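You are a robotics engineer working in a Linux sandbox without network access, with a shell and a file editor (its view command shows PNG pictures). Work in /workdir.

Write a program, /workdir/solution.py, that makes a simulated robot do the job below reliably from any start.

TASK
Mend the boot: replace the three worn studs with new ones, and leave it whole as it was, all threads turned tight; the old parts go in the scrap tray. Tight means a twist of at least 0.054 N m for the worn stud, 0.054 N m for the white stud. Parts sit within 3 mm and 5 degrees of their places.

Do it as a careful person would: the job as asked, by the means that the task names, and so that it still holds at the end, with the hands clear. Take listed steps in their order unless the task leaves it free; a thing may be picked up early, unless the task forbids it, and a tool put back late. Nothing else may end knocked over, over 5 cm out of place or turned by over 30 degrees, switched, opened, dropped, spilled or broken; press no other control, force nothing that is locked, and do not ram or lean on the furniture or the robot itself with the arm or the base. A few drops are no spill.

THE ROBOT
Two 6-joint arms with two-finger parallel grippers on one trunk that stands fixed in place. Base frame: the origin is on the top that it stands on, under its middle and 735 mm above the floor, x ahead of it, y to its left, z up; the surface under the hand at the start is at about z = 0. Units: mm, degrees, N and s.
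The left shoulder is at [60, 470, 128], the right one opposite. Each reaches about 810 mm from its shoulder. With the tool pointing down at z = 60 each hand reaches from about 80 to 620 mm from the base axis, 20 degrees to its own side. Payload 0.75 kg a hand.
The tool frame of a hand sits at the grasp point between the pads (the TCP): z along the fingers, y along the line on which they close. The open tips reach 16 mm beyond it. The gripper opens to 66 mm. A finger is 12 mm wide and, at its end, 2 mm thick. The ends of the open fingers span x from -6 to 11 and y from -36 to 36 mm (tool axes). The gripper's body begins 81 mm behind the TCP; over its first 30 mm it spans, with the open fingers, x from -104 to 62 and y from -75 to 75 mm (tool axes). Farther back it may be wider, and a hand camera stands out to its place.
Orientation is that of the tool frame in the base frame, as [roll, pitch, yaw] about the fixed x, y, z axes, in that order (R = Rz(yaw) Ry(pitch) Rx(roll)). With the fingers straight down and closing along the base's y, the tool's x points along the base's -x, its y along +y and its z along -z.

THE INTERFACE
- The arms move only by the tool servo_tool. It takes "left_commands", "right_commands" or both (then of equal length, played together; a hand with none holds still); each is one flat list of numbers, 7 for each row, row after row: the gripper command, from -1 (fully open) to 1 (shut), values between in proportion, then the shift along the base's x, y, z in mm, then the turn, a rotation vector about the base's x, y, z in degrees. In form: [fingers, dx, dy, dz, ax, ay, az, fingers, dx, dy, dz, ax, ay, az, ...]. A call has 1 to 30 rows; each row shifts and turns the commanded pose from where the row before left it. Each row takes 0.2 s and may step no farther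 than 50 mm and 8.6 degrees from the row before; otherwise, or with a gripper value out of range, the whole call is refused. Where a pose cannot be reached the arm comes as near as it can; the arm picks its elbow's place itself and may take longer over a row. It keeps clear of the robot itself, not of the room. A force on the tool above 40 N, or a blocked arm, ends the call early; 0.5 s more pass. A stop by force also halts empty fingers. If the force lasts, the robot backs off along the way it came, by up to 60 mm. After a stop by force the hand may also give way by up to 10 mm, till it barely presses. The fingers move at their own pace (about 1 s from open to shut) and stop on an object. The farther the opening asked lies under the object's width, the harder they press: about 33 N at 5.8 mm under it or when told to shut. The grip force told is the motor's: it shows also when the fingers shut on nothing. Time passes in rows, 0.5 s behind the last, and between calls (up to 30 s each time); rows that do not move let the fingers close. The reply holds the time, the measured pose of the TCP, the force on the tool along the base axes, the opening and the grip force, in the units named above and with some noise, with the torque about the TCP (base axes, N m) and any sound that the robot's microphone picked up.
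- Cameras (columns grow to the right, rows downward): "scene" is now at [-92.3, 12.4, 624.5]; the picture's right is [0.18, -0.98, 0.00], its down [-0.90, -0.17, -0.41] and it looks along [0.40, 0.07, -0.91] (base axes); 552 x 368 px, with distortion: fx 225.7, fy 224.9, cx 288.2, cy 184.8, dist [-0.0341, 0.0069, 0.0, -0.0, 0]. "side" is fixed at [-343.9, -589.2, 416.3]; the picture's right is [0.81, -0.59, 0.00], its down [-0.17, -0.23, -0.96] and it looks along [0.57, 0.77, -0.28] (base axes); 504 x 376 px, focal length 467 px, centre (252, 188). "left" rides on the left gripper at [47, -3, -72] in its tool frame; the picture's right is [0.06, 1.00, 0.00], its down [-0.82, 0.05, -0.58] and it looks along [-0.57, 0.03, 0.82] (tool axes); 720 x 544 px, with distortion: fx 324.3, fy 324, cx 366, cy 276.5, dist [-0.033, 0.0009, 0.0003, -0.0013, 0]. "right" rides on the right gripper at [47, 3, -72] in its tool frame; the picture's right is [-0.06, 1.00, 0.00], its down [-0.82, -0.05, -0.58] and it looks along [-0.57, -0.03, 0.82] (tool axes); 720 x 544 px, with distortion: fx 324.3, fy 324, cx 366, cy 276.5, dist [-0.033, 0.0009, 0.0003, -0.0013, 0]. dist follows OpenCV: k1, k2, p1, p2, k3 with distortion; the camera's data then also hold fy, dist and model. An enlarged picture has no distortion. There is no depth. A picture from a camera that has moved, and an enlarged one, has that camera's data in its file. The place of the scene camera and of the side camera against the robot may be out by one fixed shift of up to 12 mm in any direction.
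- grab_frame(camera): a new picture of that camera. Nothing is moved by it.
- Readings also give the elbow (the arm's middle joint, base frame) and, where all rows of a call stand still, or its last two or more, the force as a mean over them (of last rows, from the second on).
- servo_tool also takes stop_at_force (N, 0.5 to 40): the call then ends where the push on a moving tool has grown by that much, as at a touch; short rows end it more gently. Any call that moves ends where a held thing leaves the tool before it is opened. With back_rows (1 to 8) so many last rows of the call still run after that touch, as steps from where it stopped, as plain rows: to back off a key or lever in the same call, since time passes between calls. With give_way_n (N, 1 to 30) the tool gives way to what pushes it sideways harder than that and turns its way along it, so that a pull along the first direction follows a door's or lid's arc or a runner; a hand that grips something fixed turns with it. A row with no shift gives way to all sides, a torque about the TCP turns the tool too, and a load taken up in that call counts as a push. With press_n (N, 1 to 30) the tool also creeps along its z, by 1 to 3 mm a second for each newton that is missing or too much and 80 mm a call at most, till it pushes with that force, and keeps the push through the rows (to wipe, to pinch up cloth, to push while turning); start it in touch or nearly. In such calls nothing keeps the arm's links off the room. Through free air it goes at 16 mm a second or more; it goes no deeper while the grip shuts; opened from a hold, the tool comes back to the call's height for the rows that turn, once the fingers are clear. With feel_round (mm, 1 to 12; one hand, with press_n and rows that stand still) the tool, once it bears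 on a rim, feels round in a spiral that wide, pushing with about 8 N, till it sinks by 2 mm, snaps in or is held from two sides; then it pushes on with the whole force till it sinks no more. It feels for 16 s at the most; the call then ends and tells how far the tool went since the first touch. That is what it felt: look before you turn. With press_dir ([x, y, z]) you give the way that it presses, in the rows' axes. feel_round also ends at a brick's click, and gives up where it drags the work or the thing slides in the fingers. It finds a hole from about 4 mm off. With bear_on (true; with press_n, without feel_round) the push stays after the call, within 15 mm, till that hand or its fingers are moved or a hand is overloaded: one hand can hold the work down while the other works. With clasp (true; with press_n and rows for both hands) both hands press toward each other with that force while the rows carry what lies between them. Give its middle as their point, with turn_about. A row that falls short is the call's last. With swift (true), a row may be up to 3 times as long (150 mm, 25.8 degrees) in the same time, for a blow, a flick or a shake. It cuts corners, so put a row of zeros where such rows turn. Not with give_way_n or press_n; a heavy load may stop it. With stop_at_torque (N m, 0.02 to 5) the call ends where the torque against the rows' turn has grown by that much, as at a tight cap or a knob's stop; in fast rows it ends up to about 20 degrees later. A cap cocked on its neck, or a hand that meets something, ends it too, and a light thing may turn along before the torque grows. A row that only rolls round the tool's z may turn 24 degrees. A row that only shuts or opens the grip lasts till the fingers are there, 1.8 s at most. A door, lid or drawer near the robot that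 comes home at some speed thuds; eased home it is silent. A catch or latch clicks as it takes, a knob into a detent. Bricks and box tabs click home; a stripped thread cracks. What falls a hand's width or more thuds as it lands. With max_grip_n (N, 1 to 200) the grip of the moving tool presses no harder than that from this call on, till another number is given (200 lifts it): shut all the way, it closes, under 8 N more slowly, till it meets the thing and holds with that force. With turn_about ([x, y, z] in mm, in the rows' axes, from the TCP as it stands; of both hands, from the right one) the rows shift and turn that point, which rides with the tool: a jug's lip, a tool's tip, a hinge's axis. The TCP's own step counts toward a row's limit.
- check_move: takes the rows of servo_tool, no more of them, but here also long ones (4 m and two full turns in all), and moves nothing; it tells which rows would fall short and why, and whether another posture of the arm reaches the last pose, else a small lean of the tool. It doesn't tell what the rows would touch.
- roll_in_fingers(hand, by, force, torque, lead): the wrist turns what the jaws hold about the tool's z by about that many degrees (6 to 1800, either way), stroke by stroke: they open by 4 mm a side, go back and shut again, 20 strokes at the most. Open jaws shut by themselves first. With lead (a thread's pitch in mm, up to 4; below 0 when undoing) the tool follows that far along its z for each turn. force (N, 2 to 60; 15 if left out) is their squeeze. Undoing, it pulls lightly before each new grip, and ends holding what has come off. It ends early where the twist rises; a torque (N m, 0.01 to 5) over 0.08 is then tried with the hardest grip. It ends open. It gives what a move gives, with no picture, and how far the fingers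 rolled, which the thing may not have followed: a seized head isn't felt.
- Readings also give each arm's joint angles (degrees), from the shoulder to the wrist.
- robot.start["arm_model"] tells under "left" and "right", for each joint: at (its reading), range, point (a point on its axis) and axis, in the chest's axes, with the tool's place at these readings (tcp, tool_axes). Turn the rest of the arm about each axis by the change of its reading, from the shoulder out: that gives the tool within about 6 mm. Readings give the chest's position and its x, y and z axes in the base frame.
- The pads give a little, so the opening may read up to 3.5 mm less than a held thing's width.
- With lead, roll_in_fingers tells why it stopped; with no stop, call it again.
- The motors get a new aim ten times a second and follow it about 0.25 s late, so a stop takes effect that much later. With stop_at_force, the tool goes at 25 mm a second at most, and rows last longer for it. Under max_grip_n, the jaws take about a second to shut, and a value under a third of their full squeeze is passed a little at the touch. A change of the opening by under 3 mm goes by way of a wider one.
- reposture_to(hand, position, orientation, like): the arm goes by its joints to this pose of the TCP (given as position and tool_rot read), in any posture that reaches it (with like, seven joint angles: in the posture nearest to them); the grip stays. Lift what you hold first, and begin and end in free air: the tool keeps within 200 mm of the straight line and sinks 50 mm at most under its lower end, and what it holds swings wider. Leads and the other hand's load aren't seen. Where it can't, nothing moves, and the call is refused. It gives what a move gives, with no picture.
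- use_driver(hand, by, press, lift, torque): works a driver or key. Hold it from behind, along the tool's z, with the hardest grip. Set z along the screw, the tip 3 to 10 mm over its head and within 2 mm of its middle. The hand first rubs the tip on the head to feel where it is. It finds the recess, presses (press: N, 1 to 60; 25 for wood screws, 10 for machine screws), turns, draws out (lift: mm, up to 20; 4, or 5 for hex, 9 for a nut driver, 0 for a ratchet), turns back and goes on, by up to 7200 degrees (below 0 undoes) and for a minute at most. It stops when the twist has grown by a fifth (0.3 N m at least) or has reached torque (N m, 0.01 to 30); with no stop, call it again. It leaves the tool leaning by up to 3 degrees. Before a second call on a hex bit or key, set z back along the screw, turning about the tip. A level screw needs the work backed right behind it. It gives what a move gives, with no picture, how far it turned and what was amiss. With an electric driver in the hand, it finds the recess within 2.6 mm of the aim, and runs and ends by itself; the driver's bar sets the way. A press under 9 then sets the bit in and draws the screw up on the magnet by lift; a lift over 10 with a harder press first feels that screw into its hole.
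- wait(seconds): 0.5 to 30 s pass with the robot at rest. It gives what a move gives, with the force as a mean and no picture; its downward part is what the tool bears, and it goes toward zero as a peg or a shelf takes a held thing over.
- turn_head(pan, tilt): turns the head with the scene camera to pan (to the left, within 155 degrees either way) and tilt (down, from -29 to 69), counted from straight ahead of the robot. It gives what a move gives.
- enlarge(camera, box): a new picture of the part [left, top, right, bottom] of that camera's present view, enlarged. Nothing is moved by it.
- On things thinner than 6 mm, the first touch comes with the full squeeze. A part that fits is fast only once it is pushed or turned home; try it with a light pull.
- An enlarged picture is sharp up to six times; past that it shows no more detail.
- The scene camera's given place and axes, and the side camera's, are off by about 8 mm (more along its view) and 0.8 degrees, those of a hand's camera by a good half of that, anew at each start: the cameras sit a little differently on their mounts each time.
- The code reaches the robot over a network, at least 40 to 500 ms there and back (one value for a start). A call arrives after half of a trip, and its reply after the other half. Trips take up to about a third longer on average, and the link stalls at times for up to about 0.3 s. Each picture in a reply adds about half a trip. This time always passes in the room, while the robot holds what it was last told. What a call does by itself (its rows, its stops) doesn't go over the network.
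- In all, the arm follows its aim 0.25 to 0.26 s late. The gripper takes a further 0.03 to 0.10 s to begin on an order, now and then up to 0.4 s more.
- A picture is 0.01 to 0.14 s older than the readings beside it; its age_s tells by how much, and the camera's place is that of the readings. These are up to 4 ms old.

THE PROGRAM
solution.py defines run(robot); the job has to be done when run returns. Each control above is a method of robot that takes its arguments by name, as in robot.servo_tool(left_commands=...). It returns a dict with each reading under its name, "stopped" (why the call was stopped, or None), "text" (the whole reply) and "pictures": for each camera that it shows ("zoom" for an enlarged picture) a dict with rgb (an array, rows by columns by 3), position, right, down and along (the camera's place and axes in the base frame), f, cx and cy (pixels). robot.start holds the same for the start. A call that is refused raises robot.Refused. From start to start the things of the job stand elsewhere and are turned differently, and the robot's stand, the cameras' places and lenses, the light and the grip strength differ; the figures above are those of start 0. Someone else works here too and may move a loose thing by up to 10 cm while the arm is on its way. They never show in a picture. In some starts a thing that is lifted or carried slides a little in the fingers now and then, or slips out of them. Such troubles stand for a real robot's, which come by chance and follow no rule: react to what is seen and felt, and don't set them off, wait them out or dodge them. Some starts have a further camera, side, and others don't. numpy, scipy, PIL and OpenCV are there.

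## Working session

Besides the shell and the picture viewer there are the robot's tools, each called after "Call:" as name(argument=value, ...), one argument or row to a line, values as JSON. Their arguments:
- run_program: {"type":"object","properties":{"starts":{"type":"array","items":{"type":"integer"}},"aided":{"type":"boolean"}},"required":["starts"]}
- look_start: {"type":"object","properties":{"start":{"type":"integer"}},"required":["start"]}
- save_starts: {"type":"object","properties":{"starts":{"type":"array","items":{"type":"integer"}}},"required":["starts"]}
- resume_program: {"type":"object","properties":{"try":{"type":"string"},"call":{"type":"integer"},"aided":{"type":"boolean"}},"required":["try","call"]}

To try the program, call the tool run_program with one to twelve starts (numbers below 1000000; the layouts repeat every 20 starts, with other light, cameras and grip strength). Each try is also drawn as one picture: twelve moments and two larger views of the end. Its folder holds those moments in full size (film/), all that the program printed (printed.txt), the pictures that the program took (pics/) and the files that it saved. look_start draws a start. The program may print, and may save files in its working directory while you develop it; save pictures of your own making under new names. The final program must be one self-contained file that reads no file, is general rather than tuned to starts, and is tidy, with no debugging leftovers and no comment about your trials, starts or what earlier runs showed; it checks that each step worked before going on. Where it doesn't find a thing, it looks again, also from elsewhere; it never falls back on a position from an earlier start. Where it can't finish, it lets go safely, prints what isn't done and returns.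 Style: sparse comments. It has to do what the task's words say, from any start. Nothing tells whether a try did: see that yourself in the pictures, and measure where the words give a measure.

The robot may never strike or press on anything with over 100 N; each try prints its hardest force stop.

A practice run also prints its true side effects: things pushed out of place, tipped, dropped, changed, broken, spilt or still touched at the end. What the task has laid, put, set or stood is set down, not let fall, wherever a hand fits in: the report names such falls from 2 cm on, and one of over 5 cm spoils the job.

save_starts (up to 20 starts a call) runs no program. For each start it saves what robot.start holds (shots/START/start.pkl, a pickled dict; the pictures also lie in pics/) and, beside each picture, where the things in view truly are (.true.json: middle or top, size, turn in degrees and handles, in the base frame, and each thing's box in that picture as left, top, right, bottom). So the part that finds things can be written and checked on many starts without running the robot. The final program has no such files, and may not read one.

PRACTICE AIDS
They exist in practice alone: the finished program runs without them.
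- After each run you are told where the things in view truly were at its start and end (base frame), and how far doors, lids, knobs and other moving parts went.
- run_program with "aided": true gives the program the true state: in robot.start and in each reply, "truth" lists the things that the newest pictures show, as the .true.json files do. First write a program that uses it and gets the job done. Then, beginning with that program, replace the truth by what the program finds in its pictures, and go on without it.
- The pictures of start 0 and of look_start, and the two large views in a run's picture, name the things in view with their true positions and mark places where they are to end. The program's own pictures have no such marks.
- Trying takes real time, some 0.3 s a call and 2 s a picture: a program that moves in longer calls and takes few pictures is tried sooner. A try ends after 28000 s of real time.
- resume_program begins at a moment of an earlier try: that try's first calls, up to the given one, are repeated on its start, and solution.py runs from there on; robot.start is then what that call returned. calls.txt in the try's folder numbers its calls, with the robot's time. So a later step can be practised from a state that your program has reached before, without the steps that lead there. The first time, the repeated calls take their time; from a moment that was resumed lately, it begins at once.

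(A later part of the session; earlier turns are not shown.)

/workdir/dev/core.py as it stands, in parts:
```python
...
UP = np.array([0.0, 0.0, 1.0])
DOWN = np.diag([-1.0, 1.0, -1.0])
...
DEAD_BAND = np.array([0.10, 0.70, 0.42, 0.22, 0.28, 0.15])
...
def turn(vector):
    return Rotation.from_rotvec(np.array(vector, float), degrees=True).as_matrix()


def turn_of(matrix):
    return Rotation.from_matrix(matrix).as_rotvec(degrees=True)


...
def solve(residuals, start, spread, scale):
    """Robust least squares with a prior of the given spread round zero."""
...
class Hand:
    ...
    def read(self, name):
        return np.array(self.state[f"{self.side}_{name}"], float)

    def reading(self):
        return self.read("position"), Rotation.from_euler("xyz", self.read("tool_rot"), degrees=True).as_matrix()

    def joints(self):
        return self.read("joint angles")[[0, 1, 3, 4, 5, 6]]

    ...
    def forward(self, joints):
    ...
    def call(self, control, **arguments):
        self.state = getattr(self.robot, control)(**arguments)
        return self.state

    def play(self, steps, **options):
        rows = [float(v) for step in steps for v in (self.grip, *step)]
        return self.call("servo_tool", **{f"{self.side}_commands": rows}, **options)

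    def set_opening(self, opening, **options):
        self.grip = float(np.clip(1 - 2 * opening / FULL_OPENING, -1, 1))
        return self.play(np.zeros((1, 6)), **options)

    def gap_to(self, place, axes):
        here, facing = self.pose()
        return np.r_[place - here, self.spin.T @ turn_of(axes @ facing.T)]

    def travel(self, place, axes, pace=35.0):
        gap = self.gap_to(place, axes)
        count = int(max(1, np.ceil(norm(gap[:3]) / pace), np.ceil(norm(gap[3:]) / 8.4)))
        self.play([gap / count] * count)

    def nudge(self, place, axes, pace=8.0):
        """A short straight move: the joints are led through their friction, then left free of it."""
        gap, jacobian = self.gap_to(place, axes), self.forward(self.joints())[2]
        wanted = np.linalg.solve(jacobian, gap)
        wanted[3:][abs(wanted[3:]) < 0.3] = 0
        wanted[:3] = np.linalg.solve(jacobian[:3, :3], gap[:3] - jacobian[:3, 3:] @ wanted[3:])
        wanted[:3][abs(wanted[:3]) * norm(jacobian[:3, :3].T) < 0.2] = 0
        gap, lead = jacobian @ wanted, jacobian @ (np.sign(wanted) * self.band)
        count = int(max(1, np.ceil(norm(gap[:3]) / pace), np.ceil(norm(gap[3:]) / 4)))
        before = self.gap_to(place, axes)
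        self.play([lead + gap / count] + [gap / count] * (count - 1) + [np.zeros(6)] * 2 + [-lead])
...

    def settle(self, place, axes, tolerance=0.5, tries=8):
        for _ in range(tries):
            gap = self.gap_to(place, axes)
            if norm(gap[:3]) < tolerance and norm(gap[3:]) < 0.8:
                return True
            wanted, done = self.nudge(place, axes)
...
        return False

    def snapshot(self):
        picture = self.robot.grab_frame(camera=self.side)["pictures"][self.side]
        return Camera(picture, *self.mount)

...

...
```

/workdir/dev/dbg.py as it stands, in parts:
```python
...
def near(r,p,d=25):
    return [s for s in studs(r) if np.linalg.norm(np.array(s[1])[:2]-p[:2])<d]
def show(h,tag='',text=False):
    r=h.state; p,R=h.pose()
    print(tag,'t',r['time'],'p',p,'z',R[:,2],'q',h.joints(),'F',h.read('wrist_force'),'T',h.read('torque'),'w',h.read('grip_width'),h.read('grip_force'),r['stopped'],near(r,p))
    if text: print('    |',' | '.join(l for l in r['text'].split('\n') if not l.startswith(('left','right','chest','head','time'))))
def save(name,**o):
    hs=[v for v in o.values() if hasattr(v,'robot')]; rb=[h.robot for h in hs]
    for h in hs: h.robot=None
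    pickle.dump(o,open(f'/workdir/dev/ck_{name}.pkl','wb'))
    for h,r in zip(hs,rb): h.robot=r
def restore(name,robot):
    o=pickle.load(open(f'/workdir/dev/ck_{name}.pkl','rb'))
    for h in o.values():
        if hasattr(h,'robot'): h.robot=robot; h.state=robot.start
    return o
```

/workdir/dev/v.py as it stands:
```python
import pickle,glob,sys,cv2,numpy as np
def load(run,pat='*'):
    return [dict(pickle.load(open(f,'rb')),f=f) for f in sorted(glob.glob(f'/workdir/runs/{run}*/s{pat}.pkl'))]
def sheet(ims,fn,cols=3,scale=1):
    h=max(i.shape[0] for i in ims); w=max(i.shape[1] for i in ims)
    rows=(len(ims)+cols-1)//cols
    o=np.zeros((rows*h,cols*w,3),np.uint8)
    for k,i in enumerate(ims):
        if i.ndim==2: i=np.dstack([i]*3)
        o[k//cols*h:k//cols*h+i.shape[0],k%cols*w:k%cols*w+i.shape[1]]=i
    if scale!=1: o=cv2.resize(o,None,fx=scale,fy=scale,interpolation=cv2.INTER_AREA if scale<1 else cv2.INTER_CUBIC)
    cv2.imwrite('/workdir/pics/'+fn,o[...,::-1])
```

Call:
resume_program(
  try="007_start1",
  call=47,
  aided=true,
)

```text
start 1: the program ran to its end; ended at 185 s after 6 calls; force stops 0; side effects: none; picture: runs/008_start1/film.png
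truly, at the start (base frame, mm): white stud middle [197.0, -161.0, 31.0], turned -90.0 degrees; white stud middle [236.0, -48.0, 140.0], turned -90.0 degrees; white stud middle [178.0, 10.0, 140.0], turned -90.0 degrees; white stud middle [197.0, -208.0, 31.0], turned -90.0 degrees; white stud middle [197.0, -255.0, 31.0], turned -90.0 degrees; white stud middle [228.0, 140.0, 140.0], turned -90.0 degrees; worn stud middle [184.0, -48.0, 137.0], turned -90.0 degrees; worn stud middle [236.0, 10.0, 137.0], turned -90.0 degrees; worn stud middle [185.0, 140.0, 137.0], turned -90.0 degrees; scrap tray top [207.0, 287.0, 12.0], turned -87.0 degrees; boot stand middle [207.0, 42.0, 71.0], turned -90.0 degrees; stud block middle [197.0, -208.0, 16.0], turned -90.0 degrees; stud leaflet middle [483.0, 66.0, 133.0], turned -80.0 degrees; red work board middle [207.0, 42.0, 4.0], turned -90.0 degrees; scrap tray middle [207.0, 287.0, 19.0], turned -87.0 degrees
truly, at the end (base frame, mm): white stud middle [197.0, -161.0, 31.0], turned -90.0 degrees; white stud middle [236.0, -48.0, 140.0], turned -90.0 degrees; white stud middle [178.0, 10.0, 140.0], turned -90.0 degrees; white stud middle [197.0, -208.0, 31.0], turned -90.0 degrees; white stud middle [197.0, -255.0, 31.0], turned -90.0 degrees; white stud middle [228.0, 140.0, 140.0], turned -90.0 degrees; worn stud middle [184.0, -48.0, 137.0], turned -90.0 degrees; worn stud middle [236.0, 10.0, 139.0], turned -68.0 degrees; worn stud middle [185.0, 140.0, 137.0], turned -90.0 degrees; scrap tray top [207.0, 287.0, 12.0], turned -87.0 degrees; boot stand middle [207.0, 42.0, 71.0], turned -90.0 degrees; red work board middle [207.0, 42.0, 4.0], turned -90.0 degrees; stud leaflet middle [483.0, 66.0, 133.0], turned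 -80.0 degrees; stud block middle [197.0, -208.0, 16.0], turned -90.0 degrees; scrap tray middle [207.0, 287.0, 19.0], turned -87.0 degrees
roll t 182.0 p [236.23   8.54 152.19] z [-0.01  0.02 -1.  ] q [ 69.5  30.   61.2  -1.7  91.4 148.8] F [ 0.3 -0.7  0. ] T [ 0.11  0.03 -0.02] w 17.3 17.8 the arm has no room for the strokes [('worn ', [236.0, 10.0, 139.0], -88.0, 0)]
    | fingers rolled: -227.0 | strokes: 5 | stopped: the arm has no room for the strokes
up t 184.1 p [237.03   7.94 170.89] z [-0.02  0.03 -1.  ] q [ 69.4  30.6  56.8  -1.7  95.6 149.1] F [ 1.9 -6.5  2.9] T [0.15 0.08 0.  ] w 0.0 5.7 stopped in row 6 (left hand): the held thing left the tool; the commanded pose is now the measured one [('worn ', [236.0, 10.0, 139.0], -68.0, 0)]
```

```bash
cd /workdir; python3 - <<'EOF'
s=open('dev/core.py').read()
s=s.replace('''        return wanted, np.linalg.solve(jacobian, before - self.gap_to(place, axes))
''','''        done = np.linalg.solve(jacobian, before - self.gap_to(place, axes))
        self.band = np.clip(self.band + 0.4 * np.sign(wanted) * (wanted - done), 0.2 * DEAD_BAND, 1.6 * DEAD_BAND)
        return wanted, done
''').replace('''            print("   nudge", wanted, done, self.gap_to(place, axes))
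''','''            print("   nudge", self.gap_to(place, axes), self.band)
''')
s+='''
    def roll(self, angle, rise=0.0, pace=20.0, **options):
        """Turns about the tool's own axis, anticlockwise as seen from the wrist."""
        count = int(np.ceil(abs(angle) / pace))
        back = -self.reading()[1][:, 2]
        return self.play([np.r_[back * rise, back * angle] / count] * count, **options)
'''
open('dev/core.py','w').write(s)
EOF
cat > solution.py <<'EOF'
import sys; sys.path.insert(0,'/workdir/dev')
from core import *; from dbg import *
def run(robot):
    o=restore('a',robot); L,R,seats=o['L'],o['R'],o['seats']
    s=seats[3]; A=turn([0,0,-60-120])@DOWN
    L.roll(-120); show(L,'back')
    for k in range(8):
        L.settle(s.place+UP*(17.5+k*0.7),A,0.7,4); show(L,'set')
        L.set_opening(0,max_grip_n=20); show(L,'shut')
        L.roll(240,0.8); show(L,'turned',1); L.snapshot()
        L.play([[0,0,2,0,0,0]]*3); show(L,'pull')
        if near(L.state,s.place)[0][1][2]>143: break
        L.play([[0,0,-2,0,0,0]]*3); show(L,'unpull')
        L.set_opening(27); show(L,'open'); L.roll(-240)
    L.play([[0,0,5,0,0,0]]*6); show(L,'up'); L.snapshot(); robot.enlarge(camera='left',box=[280,140,460,280])
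    save('b',L=L,R=R,seats=seats)
EOF
```

```text
(no output)
```

Call:
resume_program(
  try="007_start1",
  call=44,
  aided=true,
)

```text
start 1: the program ran to its end; ended at 174 s after 74 calls; force stops 0; side effects: worn stud3 is still touched; picture: runs/009_start1/film.png
truly, at the start (base frame, mm): white stud middle [197.0, -161.0, 31.0], turned -90.0 degrees; white stud middle [236.0, -48.0, 140.0], turned -90.0 degrees; white stud middle [178.0, 10.0, 140.0], turned -90.0 degrees; white stud middle [197.0, -208.0, 31.0], turned -90.0 degrees; white stud middle [197.0, -255.0, 31.0], turned -90.0 degrees; white stud middle [228.0, 140.0, 140.0], turned -90.0 degrees; worn stud middle [184.0, -48.0, 137.0], turned -90.0 degrees; worn stud middle [236.0, 10.0, 137.0], turned -90.0 degrees; worn stud middle [185.0, 140.0, 137.0], turned -90.0 degrees; scrap tray top [207.0, 287.0, 12.0], turned -87.0 degrees; boot stand middle [207.0, 42.0, 71.0], turned -90.0 degrees; stud block middle [197.0, -208.0, 16.0], turned -90.0 degrees; stud leaflet middle [483.0, 66.0, 133.0], turned -80.0 degrees; red work board middle [207.0, 42.0, 4.0], turned -90.0 degrees; scrap tray middle [207.0, 287.0, 19.0], turned -87.0 degrees
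truly, at the end (base frame, mm): white stud middle [197.0, -161.0, 31.0], turned -90.0 degrees; white stud middle [236.0, -47.0, 140.0], turned -90.0 degrees; white stud middle [178.0, 11.0, 140.0], turned -90.0 degrees; white stud middle [197.0, -208.0, 31.0], turned -90.0 degrees; white stud middle [197.0, -255.0, 31.0], turned -90.0 degrees; white stud middle [228.0, 141.0, 140.0], turned -90.0 degrees; worn stud middle [184.0, -47.0, 137.0], turned -90.0 degrees; worn stud middle [236.0, 11.0, 184.0], turned 149.0 degrees; worn stud middle [185.0, 141.0, 137.0], turned -90.0 degrees; scrap tray top [207.0, 287.0, 12.0], turned -87.0 degrees; boot stand middle [207.0, 43.0, 71.0], turned -90.0 degrees; red work board middle [207.0, 42.0, 4.0], turned -90.0 degrees; stud leaflet middle [483.0, 66.0, 133.0], turned -80.0 degrees; stud block middle [197.0, -208.0, 16.0], turned -90.0 degrees; scrap tray middle [207.0, 287.0, 19.0], turned -87.0 degrees
1.] q [  69.5   28.4   63.3   -1.9   89.5 -114.3] F [-0.9 -0.2 -1. ] T [-0.02  0.01 -0.05] w 27.5 0.1 None [('worn ', [236.0, 11.0, 141.0], 31.0, 0)]
shut t 150.1 p [236.03  10.04 155.39] z [-0.  0. -1.] q [  69.5   28.4   63.3   -1.9   89.4 -114.4] F [ 1.8 -7.2  1.5] T [0.17 0.08 0.07] w 15.4 19.7 None [('worn ', [236.0, 11.0, 141.0], 31.0, 0)]
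turned t 153.2 p [236.23   9.84 156.49] z [-0.04  0.04 -1.  ] q [ 69.   30.9  59.   -0.6  94.  124.7] F [  3.8 -10.8   4.9] T [ 0.15 -0.01 -0.02] w 15.4 19.5 None [('worn ', [236.0, 11.0, 141.0], -91.0, 1)]
    | 
pull t 154.6 p [236.23   9.84 156.59] z [-0.04  0.04 -1.  ] q [ 69.   30.9  59.   -0.5  94.  125.2] F [-0.2 -0.7 -4.7] T [-0.29 -0.28 -0.01] w 15.4 19.4 None [('worn ', [236.0, 11.0, 141.0], -89.0, 1)]
unpull t 155.8 p [236.23   9.94 156.49] z [-0.04  0.03 -1.  ] q [ 69.   30.5  59.6  -0.5  93.4 125.3] F [  4.9 -10.9   5.5] T [ 0.22 -0.01 -0.02] w 15.4 19.5 None [('worn ', [236.0, 11.0, 141.0], -89.0, 0)]
open t 156.8 p [236.13  10.14 155.99] z [-0.04  0.03 -1.  ] q [ 69.   30.5  59.7  -0.5  93.3 125.3] F [ 4.1 -9.7  3.1] T [0.2  0.05 0.04] w 27.5 0.1 None [('worn ', [236.0, 11.0, 141.0], -90.0, 0)]
   nudge [ 1.07  0.36  3.71 -0.05  0.17  0.2 ] [0.03 0.64 0.08 0.24 0.06 0.12]
   nudge [ 0.57 -0.44  1.11 -0.26  0.08  0.2 ] [0.04 0.64 0.15 0.24 0.06 0.12]
   nudge [-0.83 -0.24 -1.09 -0.05  0.17  0.2 ] [0.02 0.63 0.08 0.24 0.06 0.12]
   nudge [-0.63 -1.14  0.41 -0.26  0.08  0.2 ] [0.07 0.68 0.08 0.24 0.06 0.12]
set t 165.8 p [236.63  11.14 155.29] z [ 0.  0. -1.] q [  69.5   28.3   63.5   -2.2   89.4 -114.3] F [ 2.7 -5.4  0.6] T [-0.05  0.03 -0.04] w 27.5 0.1 None [('worn ', [236.0, 11.0, 141.0], -90.0, 0)]
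shut t 167.0 p [236.33  10.24 155.39] z [ 0.  0. -1.] q [  69.6   28.3   63.5   -2.2   89.2 -114.2] F [  3.9 -11.3   2.5] T [0.22 0.12 0.  ] w 15.4 19.7 None [('worn ', [236.0, 11.0, 141.0], -90.0, 0)]
turned t 170.0 p [235.43   9.24 156.39] z [-0.03  0.03 -1.  ] q [ 69.2  30.5  59.6  -0.9  93.3 124.7] F [  4.7 -12.    4.4] T [0.19 0.03 0.02] w 15.4 19.5 None [('worn ', [235.0, 11.0, 142.0], 149.0, 1)]
    | 
pull t 171.4 p [235.63   9.94 160.99] z [-0.04  0.03 -1.  ] q [ 69.1  30.5  58.8  -0.8  94.3 124.8] F [-2.2  4.8 -4.1] T [-0.15 -0.18 -0.01] w 15.4 19.5 None [('worn ', [236.0, 11.0, 147.0], 149.0, 1)]
up t 173.2 p [235.73   9.94 198.09] z [-0.03  0.02 -1.  ] q [ 69.1  30.6  51.6  -0.8 100.7 124.8] F [-4.9 10.9 -4.2] T [-0.16 -0.16  0.02] w 15.4 20.2 None [('worn ', [236.0, 11.0, 184.0], 149.0, 0)]
```

```bash
cd /workdir/runs/009_start1; grep -v -e nudge -e '^    |' printed.txt | cut -c1-230 | sed "s/('worn ', //; s/ None / /" | head -36; python3 -c "
import sys; sys.path.insert(0,'/workdir/dev')
from v import *
fs=sorted(glob.glob('pics/*.png'))[-2:]
sheet([cv2.imread(f)[...,::-1] for f in fs],'a.png',2,1)"
```

```text
back t 62.2 p [234.23  10.84 155.09] z [-0.03  0.03 -1.  ] q [  69.3   29.7   61.3   -0.9   92.1 -114.4] F [-3.6  9.7 -2.7] T [-0.07 -0.09  0.01] w 30.1 0.0 [[236.0, 10.0, 137.0], -90.0, 0)]
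set t 67.9 p [235.53   9.34 151.09] z [ 0. -0. -1.] q [  69.7   28.2   64.4   -2.    88.1 -113.9] F [-0.2  0.2 -1.6] T [0.13 0.16 0.05] w 30.1 0.0 [[236.0, 10.0, 137.0], -90.0, 0)]
shut t 69.3 p [235.63   9.44 153.39] z [ 0. -0. -1.] q [  69.6   28.2   64.    -2.    88.5 -113.9] F [ 1.7 -3.3  3.4] T [0.27 0.03 0.  ] w 15.4 19.8 [[236.0, 10.0, 137.0], -90.0, 0)]
turned t 72.4 p [236.83   9.44 154.09] z [-0.04  0.04 -1.  ] q [ 69.   31.   59.3  -0.8  93.5 125. ] F [ 2.8 -7.6  6.8] T [ 0.14 -0.02  0.01] w 15.4 20.1 [[236.0, 10.0, 138.0], 149.0, 1)]
pull t 73.7 p [236.73   9.44 154.19] z [-0.04  0.04 -1.  ] q [ 69.   31.   59.3  -0.6  93.6 125.2] F [ -2.9   9.4 -14.6] T [-0.24 -0.27 -0.04] w 15.4 20.4 [[236.0, 10.0, 138.0], 151.0, 0)]
unpull t 75.0 p [236.83   9.44 154.19] z [-0.04  0.04 -1.  ] q [ 69.   31.   59.3  -0.6  93.6 125.3] F [ 2.8 -6.9  4.2] T [ 0.27 -0.03  0.02] w 15.4 20.4 [[236.0, 10.0, 138.0], 151.0, 0)]
open t 76.0 p [237.03   8.04 152.79] z [-0.04  0.03 -1.  ] q [ 69.   31.   59.6  -0.6  92.9 125.3] F [  3.8 -10.6   2.4] T [ 0.2  -0.02 -0.02] w 27.5 0.1 [[236.0, 10.0, 138.0], 151.0, 0)]
set t 85.0 p [237.83   9.74 152.09] z [ 0. -0. -1.] q [  69.4   28.4   63.9   -2.1   88.5 -114.3] F [ 3.  -8.1  3.6] T [0.2  0.03 0.01] w 27.5 0.1 [[236.0, 10.0, 138.0], 151.0, 0)]
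shut t 86.4 p [237.53   9.64 152.19] z [ 0. -0. -1.] q [  69.5   28.4   63.9   -2.2   88.5 -114.2] F [-1.8  2.4  0.4] T [-0.22  0.02  0.03] w 15.4 20.1 [[236.0, 10.0, 138.0], 151.0, 0)]
turned t 89.4 p [235.53   7.94 152.99] z [-0.02  0.02 -1.  ] q [ 69.4  30.3  60.7  -1.2  91.8 124.9] F [ 3.6 -8.7  1.7] T [ 0.05  0.06 -0.02] w 15.4 20.3 [[236.0, 10.0, 139.0], 30.0, 0)]
pull t 90.8 p [235.53   8.04 153.09] z [-0.02  0.02 -1.  ] q [ 69.4  30.2  60.7  -1.2  91.8 125. ] F [ 0.7 -1.8 -5.9] T [-0.4  -0.19 -0.04] w 15.4 20.1 [[236.0, 10.0, 139.0], 31.0, 0)]
unpull t 92.0 p [235.53   8.14 152.99] z [-0.02  0.02 -1.  ] q [ 69.4  30.1  61.   -1.2  91.5 125.1] F [  4.9 -14.6   5. ] T [ 0.11  0.05 -0.03] w 15.4 20.2 [[236.0, 10.0, 139.0], 31.0, 0)]
open t 93.1 p [235.93   9.14 152.79] z [-0.03  0.02 -1.  ] q [ 69.2  30.   61.1  -1.   91.6 125.1] F [ 2.2 -7.1  1.6] T [-0.1  -0.13  0.  ] w 27.5 0.1 [[236.0, 10.0, 139.0], 31.0, 0)]
set t 102.0 p [235.83   8.44 154.39] z [ 0.01 -0.   -1.  ] q [  69.8   28.5   63.4   -2.2   88.9 -114.2] F [ 3.1 -7.5  2.9] T [ 0.16  0.1  -0.03] w 27.5 0.1 [[236.0, 10.0, 139.0], 31.0, 0)]
shut t 103.4 p [236.23   9.74 154.19] z [ 0.  0. -1.] q [  69.7   28.4   63.5   -2.3   89.  -114.1] F [ 1.7 -2.5  0.6] T [ 0.05  0.05 -0.02] w 15.4 20.3 [[236.0, 10.0, 139.0], 29.0, 0)]
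turned t 106.5 p [236.33   9.04 155.09] z [-0.03  0.04 -1.  ] q [ 69.2  30.8  59.5  -1.1  93.4 124.8] F [ 1.6 -4.1  2. ] T [0.16 0.02 0.  ] w 15.4 19.9 [[236.0, 10.0, 139.0], -91.0, 1)]
pull t 108.0 p [236.33   9.04 155.19] z [-0.03  0.04 -1.  ] q [ 69.2  30.8  59.4  -1.1  93.4 124.9] F [-3.9 10.4 -8.2] T [-0.27 -0.22  0.01] w 15.4 19.9 [[236.0, 10.0, 139.0], -89.0, 0)]
unpull t 109.3 p [236.33   9.04 155.29] z [-0.03  0.04 -1.  ] q [ 69.2  30.8  59.4  -1.   93.4 125. ] F [ 2.6 -4.1  1.9] T [ 0.19  0.   -0.02] w 15.4 20.2 [[236.0, 10.0, 139.0], -89.0, 0)]
open t 110.8 p [236.53   8.44 152.79] z [-0.03  0.03 -1.  ] q [ 69.2  30.8  60.   -1.   92.7 125.3] F [ 2.5 -6.4  1. ] T [ 0.06 -0.06 -0.02] w 27.5 0.1 [[236.0, 10.0, 139.0], -89.0, 0)]
set t 119.7 p [235.83   9.64 155.19] z [ 0. -0. -1.] q [  69.7   28.3   63.6   -2.1   89.  -114.1] F [-2.7  6.  -3.6] T [-0.11 -0.11  0.01] w 27.5 0.0 [[236.0, 10.0, 139.0], -89.0, 0)]
shut t 121.1 p [236.53   9.84 154.89] z [ 0. -0. -1.] q [  69.6   28.3   63.6   -2.1   89.  -114.1] F [ 0.7 -3.7  4.1] T [0.21 0.11 0.05] w 15.4 16.9 [[236.0, 10.0, 139.0], -91.0, 0)]
turned t 124.2 p [236.03   8.94 155.59] z [-0.03  0.03 -1.  ] q [ 69.2  30.4  59.9  -0.9  92.8 124.9] F [ 1.9 -5.7  3.5] T [ 0.04  0.05 -0.02] w 15.4 17.3 [[236.0, 10.0, 140.0], 149.0, 0)]
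pull t 125.6 p [236.03   9.04 155.79] z [-0.03  0.03 -1.  ] q [ 69.2  30.4  59.9  -0.9  92.9 125. ] F [ -2.3   6.9 -13.5] T [-0.31 -0.15  0.  ] w 15.4 17.9 [[236.0, 10.0, 140.0], 150.0, 0)]
unpull t 126.8 p [236.13   9.04 155.79] z [-0.03  0.03 -1.  ] q [ 69.2  30.4  59.9  -0.9  92.9 125. ] F [ 2.4 -6.7  3.3] T [ 0.17  0.03 -0.01] w 15.4 17.3 [[236.0, 10.0, 140.0], 150.0, 0)]
open t 127.8 p [236.33   8.44 155.69] z [-0.03  0.02 -1.  ] q [ 69.2  30.4  59.9  -0.9  92.7 125.3] F [ 3.4 -7.8  2.7] T [0.16 0.04 0.  ] w 27.5 0.0 [[236.0, 10.0, 140.0], 150.0, 0)]
set t 133.9 p [236.03  10.44 153.79] z [ 0.  0. -1.] q [  69.6   28.3   63.9   -2.1   88.9 -113.9] F [  3.1 -10.2   2.8] T [ 0.13  0.06 -0.01] w 27.5 0.0 [[236.0, 10.0, 140.0], 150.0, 0)]
shut t 135.3 p [235.93   9.94 153.69] z [ 0. -0. -1.] q [  69.6   28.2   63.9   -2.1   88.7 -113.9] F [ 3.8 -9.   0.5] T [0.15 0.1  0.02] w 15.4 17.5 [[236.0, 10.0, 140.0], 150.0, 0)]
turned t 138.3 p [236.13   9.54 154.59] z [-0.03  0.03 -1.  ] q [ 69.1  30.5  60.   -0.9  92.9 125. ] F [ 3.8 -9.7  3.2] T [ 0.12  0.   -0.03] w 15.4 17.6 [[236.0, 10.0, 141.0], 29.0, 1)]
pull t 139.8 p [236.13   9.64 154.69] z [-0.03  0.03 -1.  ] q [ 69.1  30.5  60.   -0.9  92.9 125.2] F [-1.8  6.5 -8.9] T [-0.29 -0.21 -0.01] w 15.4 17.5 [[236.0, 11.0, 141.0], 31.0, 1)]
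unpull t 141.0 p [236.13   9.74 154.59] z [-0.03  0.03 -1.  ] q [ 69.1  30.3  60.4  -0.9  92.5 125.2] F [  4.5 -11.8   4.7] T [ 0.17 -0.05  0.02] w 15.4 17.7 [[236.0, 11.0, 141.0], 31.0, 0)]
open t 142.0 p [236.03   9.94 154.29] z [-0.03  0.03 -1.  ] q [ 69.1  30.2  60.5  -0.9  92.5 125.5] F [  4.  -10.3   1.8] T [0.19 0.06 0.02] w 27.5 0.2 [[236.0, 11.0, 141.0], 31.0, 0)]
set t 148.1 p [235.83  10.14 155.39] z [-0.  0. -1.] q [  69.5   28.4   63.3   -1.9   89.5 -114.3] F [-0.9 -0.2 -1. ] T [-0.02  0.01 -0.05] w 27.5 0.1 [[236.0, 11.0, 141.0], 31.0, 0)]
shut t 150.1 p [236.03  10.04 155.39] z [-0.  0. -1.] q [  69.5   28.4   63.3   -1.9   89.4 -114.4] F [ 1.8 -7.2  1.5] T [0.17 0.08 0.07] w 15.4 19.7 [[236.0, 11.0, 141.0], 31.0, 0)]
turned t 153.2 p [236.23   9.84 156.49] z [-0.04  0.04 -1.  ] q [ 69.   30.9  59.   -0.6  94.  124.7] F [  3.8 -10.8   4.9] T [ 0.15 -0.01 -0.02] w 15.4 19.5 [[236.0, 11.0, 141.0], -91.0, 1)]
pull t 154.6 p [236.23   9.84 156.59] z [-0.04  0.04 -1.  ] q [ 69.   30.9  59.   -0.5  94.  125.2] F [-0.2 -0.7 -4.7] T [-0.29 -0.28 -0.01] w 15.4 19.4 [[236.0, 11.0, 141.0], -89.0, 1)]
unpull t 155.8 p [236.23   9.94 156.49] z [-0.04  0.03 -1.  ] q [ 69.   30.5  59.6  -0.5  93.4 125.3] F [  4.9 -10.9   5.5] T [ 0.22 -0.01 -0.02] w 15.4 19.5 [[236.0, 11.0, 141.0], -89.0, 0)]
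```

View /workdir/pics/a.png

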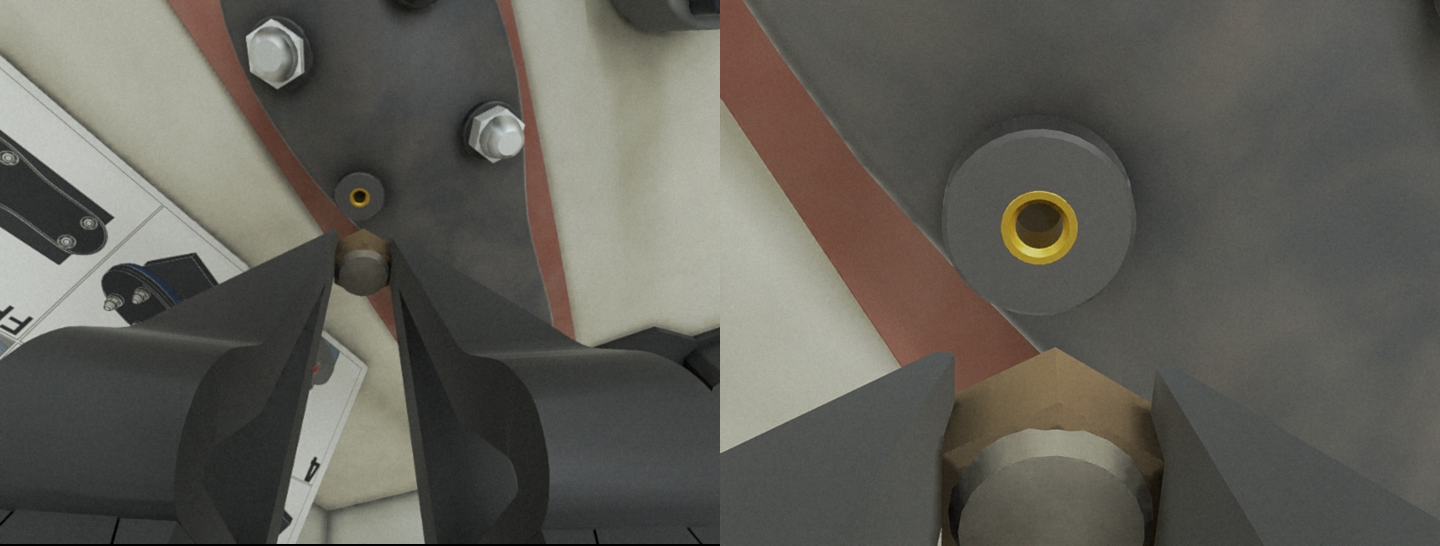

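```bash
cd /workdir; python3 -c "
import pickle
for i in range(20):
    d=pickle.load(open(f'shots/{i}/start.pkl','rb')); print(d['left_tool_rot'],d['right_tool_rot'],end=' ')
"; cat > solution.py <<'EOF'
import sys; sys.path.insert(0,'/workdir/dev')
from core import *; from dbg import *
def ik(H,p,R):
    q=H.joints()
    for _ in range(12):
        a,B,J=H.forward(q); q=q+np.linalg.solve(J,np.r_[p-a,turn_of(R@B.T)])
    return q
def run(robot):
    L,R=Hand(robot,'left'),Hand(robot,'right')
    R.travel([250,-300,300],DOWN); log=[]
    for P in ([236,10,200],[200,210,200]):
        A=turn([0,0,-60])@DOWN; P=np.array(P,float)
        r=L.call('reposture_to',hand='left',position=P.tolist(),orientation=Rotation.from_matrix(A).as_euler('xyz',degrees=True).tolist()); show(L,'repost',1)
        L.play(np.zeros((2,6))); show(L,'still')
        L.play([[0,0,0,0,0,20]]*6); show(L,'r120'); L.play([[0,0,0,0,0,-20]]*6); show(L,'r0')
        q=ik(L,P,A); cp,cR=P,A
        for j,st in ((0,.1),(1,.4),(2,.3),(4,.3)):
            for s in [1]*6+[-1]*10+[1]*4:
                q=q.copy(); q[j]+=s*st; p,B,_=L.forward(q)
                L.play([np.r_[p-cp,turn_of(B@cR.T)],np.zeros(6)]); cp,cR=p,B
                log.append((j,q,ik(L,*L.reading()),L.read('wrist_force'),L.read('torque')))
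    pickle.dump(log,open('log.pkl','wb'))
EOF
```

```text
[179.2, -0.4, 179.8] [-179.4, -0.3, -179.8] [179.2, -0.4, 179.8] [-179.2, -0.2, -179.9] [179.3, -0.4, 179.7] [-179.3, -0.6, -179.6] [179.3, -0.4, 179.9] [-179.2, -0.5, -179.7] [179.2, -0.4, 179.7] [-179.2, -0.4, -179.8] [179.2, -0.4, 179.8] [-179.3, -0.4, -179.7] [179.3, -0.4, 179.9] [-179.3, -0.4, -179.6] [179.2, -0.4, 179.7] [-179.4, -0.5, -179.6] [179.1, -0.5, 179.8] [-179.2, -0.5, -179.8] [179.3, -0.4, 179.8] [-179.3, -0.5, -179.6] [179.2, -0.5, 179.7] [-179.3, -0.5, -179.7] [-179.9, -0.8, 180.0] [-179.6, -0.5, -179.8] [179.2, -0.4, 179.8] [-179.2, -0.5, -179.6] [179.3, -0.5, 179.8] [-179.3, -0.5, -179.7] [179.3, -0.4, 179.8] [-179.3, -0.4, -179.7] [179.2, -0.5, 179.8] [-179.3, -0.5, -179.7] [179.2, -0.4, 179.7] [-179.4, -0.4, -179.6] [179.2, -0.4, 179.7] [-179.4, -0.4, -179.6] [179.3, -0.4, 179.8] [-179.3, -0.5, -179.8] [179.4, -0.6, 179.9] [-179.3, -0.4, -179.6] 
```

Call:
run_program(
  starts=[1],
  aided=true,
)

```text
start 1: the program ran to its end; ended at 180 s after 169 calls; force stops 0; side effects: none; picture: runs/010_start1/film.png
truly, at the start (base frame, mm): white stud middle [197.0, -161.0, 31.0], turned -90.0 degrees; white stud middle [236.0, -48.0, 140.0], turned -90.0 degrees; white stud middle [178.0, 10.0, 140.0], turned -90.0 degrees; white stud middle [197.0, -208.0, 31.0], turned -90.0 degrees; white stud middle [197.0, -255.0, 31.0], turned -90.0 degrees; white stud middle [228.0, 140.0, 140.0], turned -90.0 degrees; worn stud middle [184.0, -48.0, 137.0], turned -90.0 degrees; worn stud middle [236.0, 10.0, 137.0], turned -90.0 degrees; worn stud middle [185.0, 140.0, 137.0], turned -90.0 degrees; scrap tray top [207.0, 287.0, 12.0], turned -87.0 degrees;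 boot stand middle [207.0, 42.0, 71.0], turned -90.0 degrees; stud block middle [197.0, -208.0, 16.0], turned -90.0 degrees; stud leaflet middle [483.0, 66.0, 133.0], turned -80.0 degrees; red work board middle [207.0, 42.0, 4.0], turned -90.0 degrees; scrap tray middle [207.0, 287.0, 19.0], turned -87.0 degrees
truly, at the end (base frame, mm): white stud middle [197.0, -161.0, 31.0], turned -90.0 degrees; white stud middle [236.0, -48.0, 140.0], turned -90.0 degrees; white stud middle [178.0, 10.0, 140.0], turned -90.0 degrees; white stud middle [197.0, -208.0, 31.0], turned -90.0 degrees; white stud middle [197.0, -255.0, 31.0], turned -90.0 degrees; white stud middle [228.0, 140.0, 140.0], turned -90.0 degrees; worn stud middle [184.0, -48.0, 137.0], turned -90.0 degrees; worn stud middle [236.0, 10.0, 137.0], turned -90.0 degrees; worn stud middle [185.0, 140.0, 137.0], turned -90.0 degrees; scrap tray top [207.0, 287.0, 12.0], turned -87.0 degrees; scrap tray middle [207.0, 287.0, 19.0], turned -87.0 degrees; boot stand middle [207.0, 42.0, 71.0], turned -90.0 degrees; red work board middle [207.0, 42.0, 4.0], turned -90.0 degrees; stud block middle [197.0, -208.0, 16.0], turned -90.0 degrees; stud leaflet middle [483.0, 66.0, 133.0], turned -80.0 degrees
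repost t 3.3 p [234.6  12.9 193. ] z [-0.01  0.02 -1.  ] q [69.1 28.7 55.6  0.  97.2  9.1] F [-3.9 11.4 -3.4] T [ 0.2   0.16 -0.03] w 65.9 0.0 None [('worn ', [236.0, 10.0, 137.0], -90.0, 0)]
    | 
still t 4.3 p [234.8  12.6 193.1] z [-0.01  0.02 -1.  ] q [69.1 28.7 55.6  0.  97.2  9.1] F [-3.8 10.5 -3.4] T [0.11 0.18 0.04] w 65.9 0.0 None [('worn ', [236.0, 10.0, 137.0], -90.0, 0)]
r120 t 6.2 p [235.4  10.9 192.7] z [-0.01  0.02 -1.  ] q [ 69.1  28.8  55.4   0.   96.9 128.8] F [-4.  10.7 -4.3] T [-0.14 -0.08 -0.01] w 65.9 0.2 None [('worn ', [236.0, 10.0, 137.0], -90.0, 0)]
r0 t 8.2 p [235.5  10.3 192.5] z [-0.01  0.02 -1.  ] q [69.1 28.9 55.3  0.1 96.8  9.2] F [-0.6  1.9  0.1] T [ 0.15  0.08 -0.01] w 65.9 0.0 None [('worn ', [236.0, 10.0, 137.0], -90.0, 0)]
repost t 92.9 p [199.8 208.7 195. ] z [-0.01  0.02 -1.  ] q [ 61.9 -10.6 108.1   0.   83.8   1.8] F [ 4.  -6.5  2.5] T [0.2  0.02 0.  ] w 65.9 0.1 None []
    | 
still t 93.9 p [199.6 209.2 194.6] z [-0.01  0.02 -1.  ] q [ 61.8 -10.6 108.3   0.   83.7   1.8] F [ 2.7 -6.7  3. ] T [0.22 0.   0.01] w 65.9 0.1 None []
r120 t 95.9 p [200.1 210.3 193.9] z [-0.01  0.02 -1.  ] q [ 61.7 -10.8 108.5   0.   83.6 121.5] F [ 0.9 -2.  -0.7] T [-0.01 -0.05 -0.03] w 65.9 0.0 None []
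r0 t 97.7 p [200.3 210.3 194.2] z [-0.01  0.02 -1.  ] q [ 61.7 -10.9 108.6  -0.1  83.5   2.1] F [ 3.2 -5.2  2.1] T [0.09 0.14 0.  ] w 65.9 0.0 None []
```

```bash
cd /workdir; python3 -c "
import pickle,numpy as np
np.set_printoptions(precision=2,suppress=True,linewidth=220)
L=pickle.load(open('runs/010_start1/log.pkl','rb'))
for b in range(8):
    S=L[b*20:b*20+20]; j=S[0][0]; E=np.array([s[1]-s[2] for s in S])
    print('joint',j,'e',E[:,j]); print('     others mean',E.mean(0),'sd',E.std(0))
"
```

```text
joint 0 e [ 0.07  0.13  0.01  0.07  0.11 -0.   -0.1  -0.24 -0.33 -0.38 -0.26 -0.06 -0.16 -0.25 -0.1  -0.1   0.01  0.12  0.19  0.06]
     others mean [-0.06 -0.66 -0.39  0.04 -0.05 -0.08] sd [0.16 0.04 0.08 0.06 0.11 0.11]
joint 1 e [-0.34 -0.41 -0.21 -0.09 -0.58 -0.31 -0.91 -1.22 -1.61 -1.49 -1.77 -1.9  -1.52 -1.84 -1.73 -1.41 -0.98 -0.56 -0.23 -0.11]
     others mean [ 0.   -0.96 -0.73  0.04  0.17  0.18] sd [0.03 0.64 0.26 0.05 0.18 0.02]
joint 2 e [-0.69 -0.73 -0.42 -0.62 -0.27 -0.07 -0.27 -0.54  0.03 -0.36 -0.62 -0.49 -0.79 -0.42 -0.74 -0.15 -0.64 -0.51 -0.52 -0.43]
     others mean [ 0.01 -0.65 -0.46 -0.01  0.01  0.21] sd [0.02 0.2  0.22 0.04 0.28 0.02]
joint 4 e [-0.3   0.    0.34 -0.05  0.25 -0.16 -0.38 -0.11 -0.3  -0.36 -0.44 -0.51 -0.68 -0.44 -0.28 -0.5   0.14  0.3   0.11  0.4 ]
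     others mean [ 0.03 -0.85 -0.31  0.02 -0.15  0.23] sd [0.01 0.04 0.14 0.03 0.31 0.01]
joint 0 e [ 0.13  0.11  0.2   0.17  0.13  0.04 -0.08 -0.18 -0.27 -0.29 -0.39 -0.3  -0.28 -0.31 -0.24 -0.13 -0.03  0.07  0.18  0.09]
     others mean [-0.07 -0.69 -0.44  0.07 -0.01  0.02] sd [0.19 0.07 0.03 0.   0.04 0.06]
joint 1 e [-0.24  0.07 -0.06 -0.34  0.02 -0.2  -0.62 -1.02 -1.4  -1.21 -1.13 -1.42 -1.16 -1.3  -1.15 -1.22 -0.53 -0.12 -0.1  -0.21]
     others mean [ 0.02 -0.67 -0.39  0.03  0.01 -0.12] sd [0.05 0.53 0.04 0.03 0.12 0.06]
joint 2 e [-0.11  0.19  0.02  0.12  0.22  0.16 -0.12 -0.45 -0.71 -0.69 -0.82 -0.52 -0.44 -0.71 -0.59 -0.67 -0.36 -0.02  0.07  0.03]
     others mean [-0.06 -0.36 -0.27  0.01 -0.13 -0.15] sd [0.06 0.09 0.35 0.04 0.12 0.04]
joint 4 e [ 0.22  0.12  0.44  0.13  0.43  0.15  0.18 -0.1  -0.3  -0.27 -0.3  -0.2  -0.4  -0.47 -0.09 -0.17  0.13  0.23  0.33  0.23]
     others mean [-0.04 -0.47 -0.32 -0.01  0.01  0.07] sd [0.03 0.03 0.06 0.04 0.27 0.04]
```

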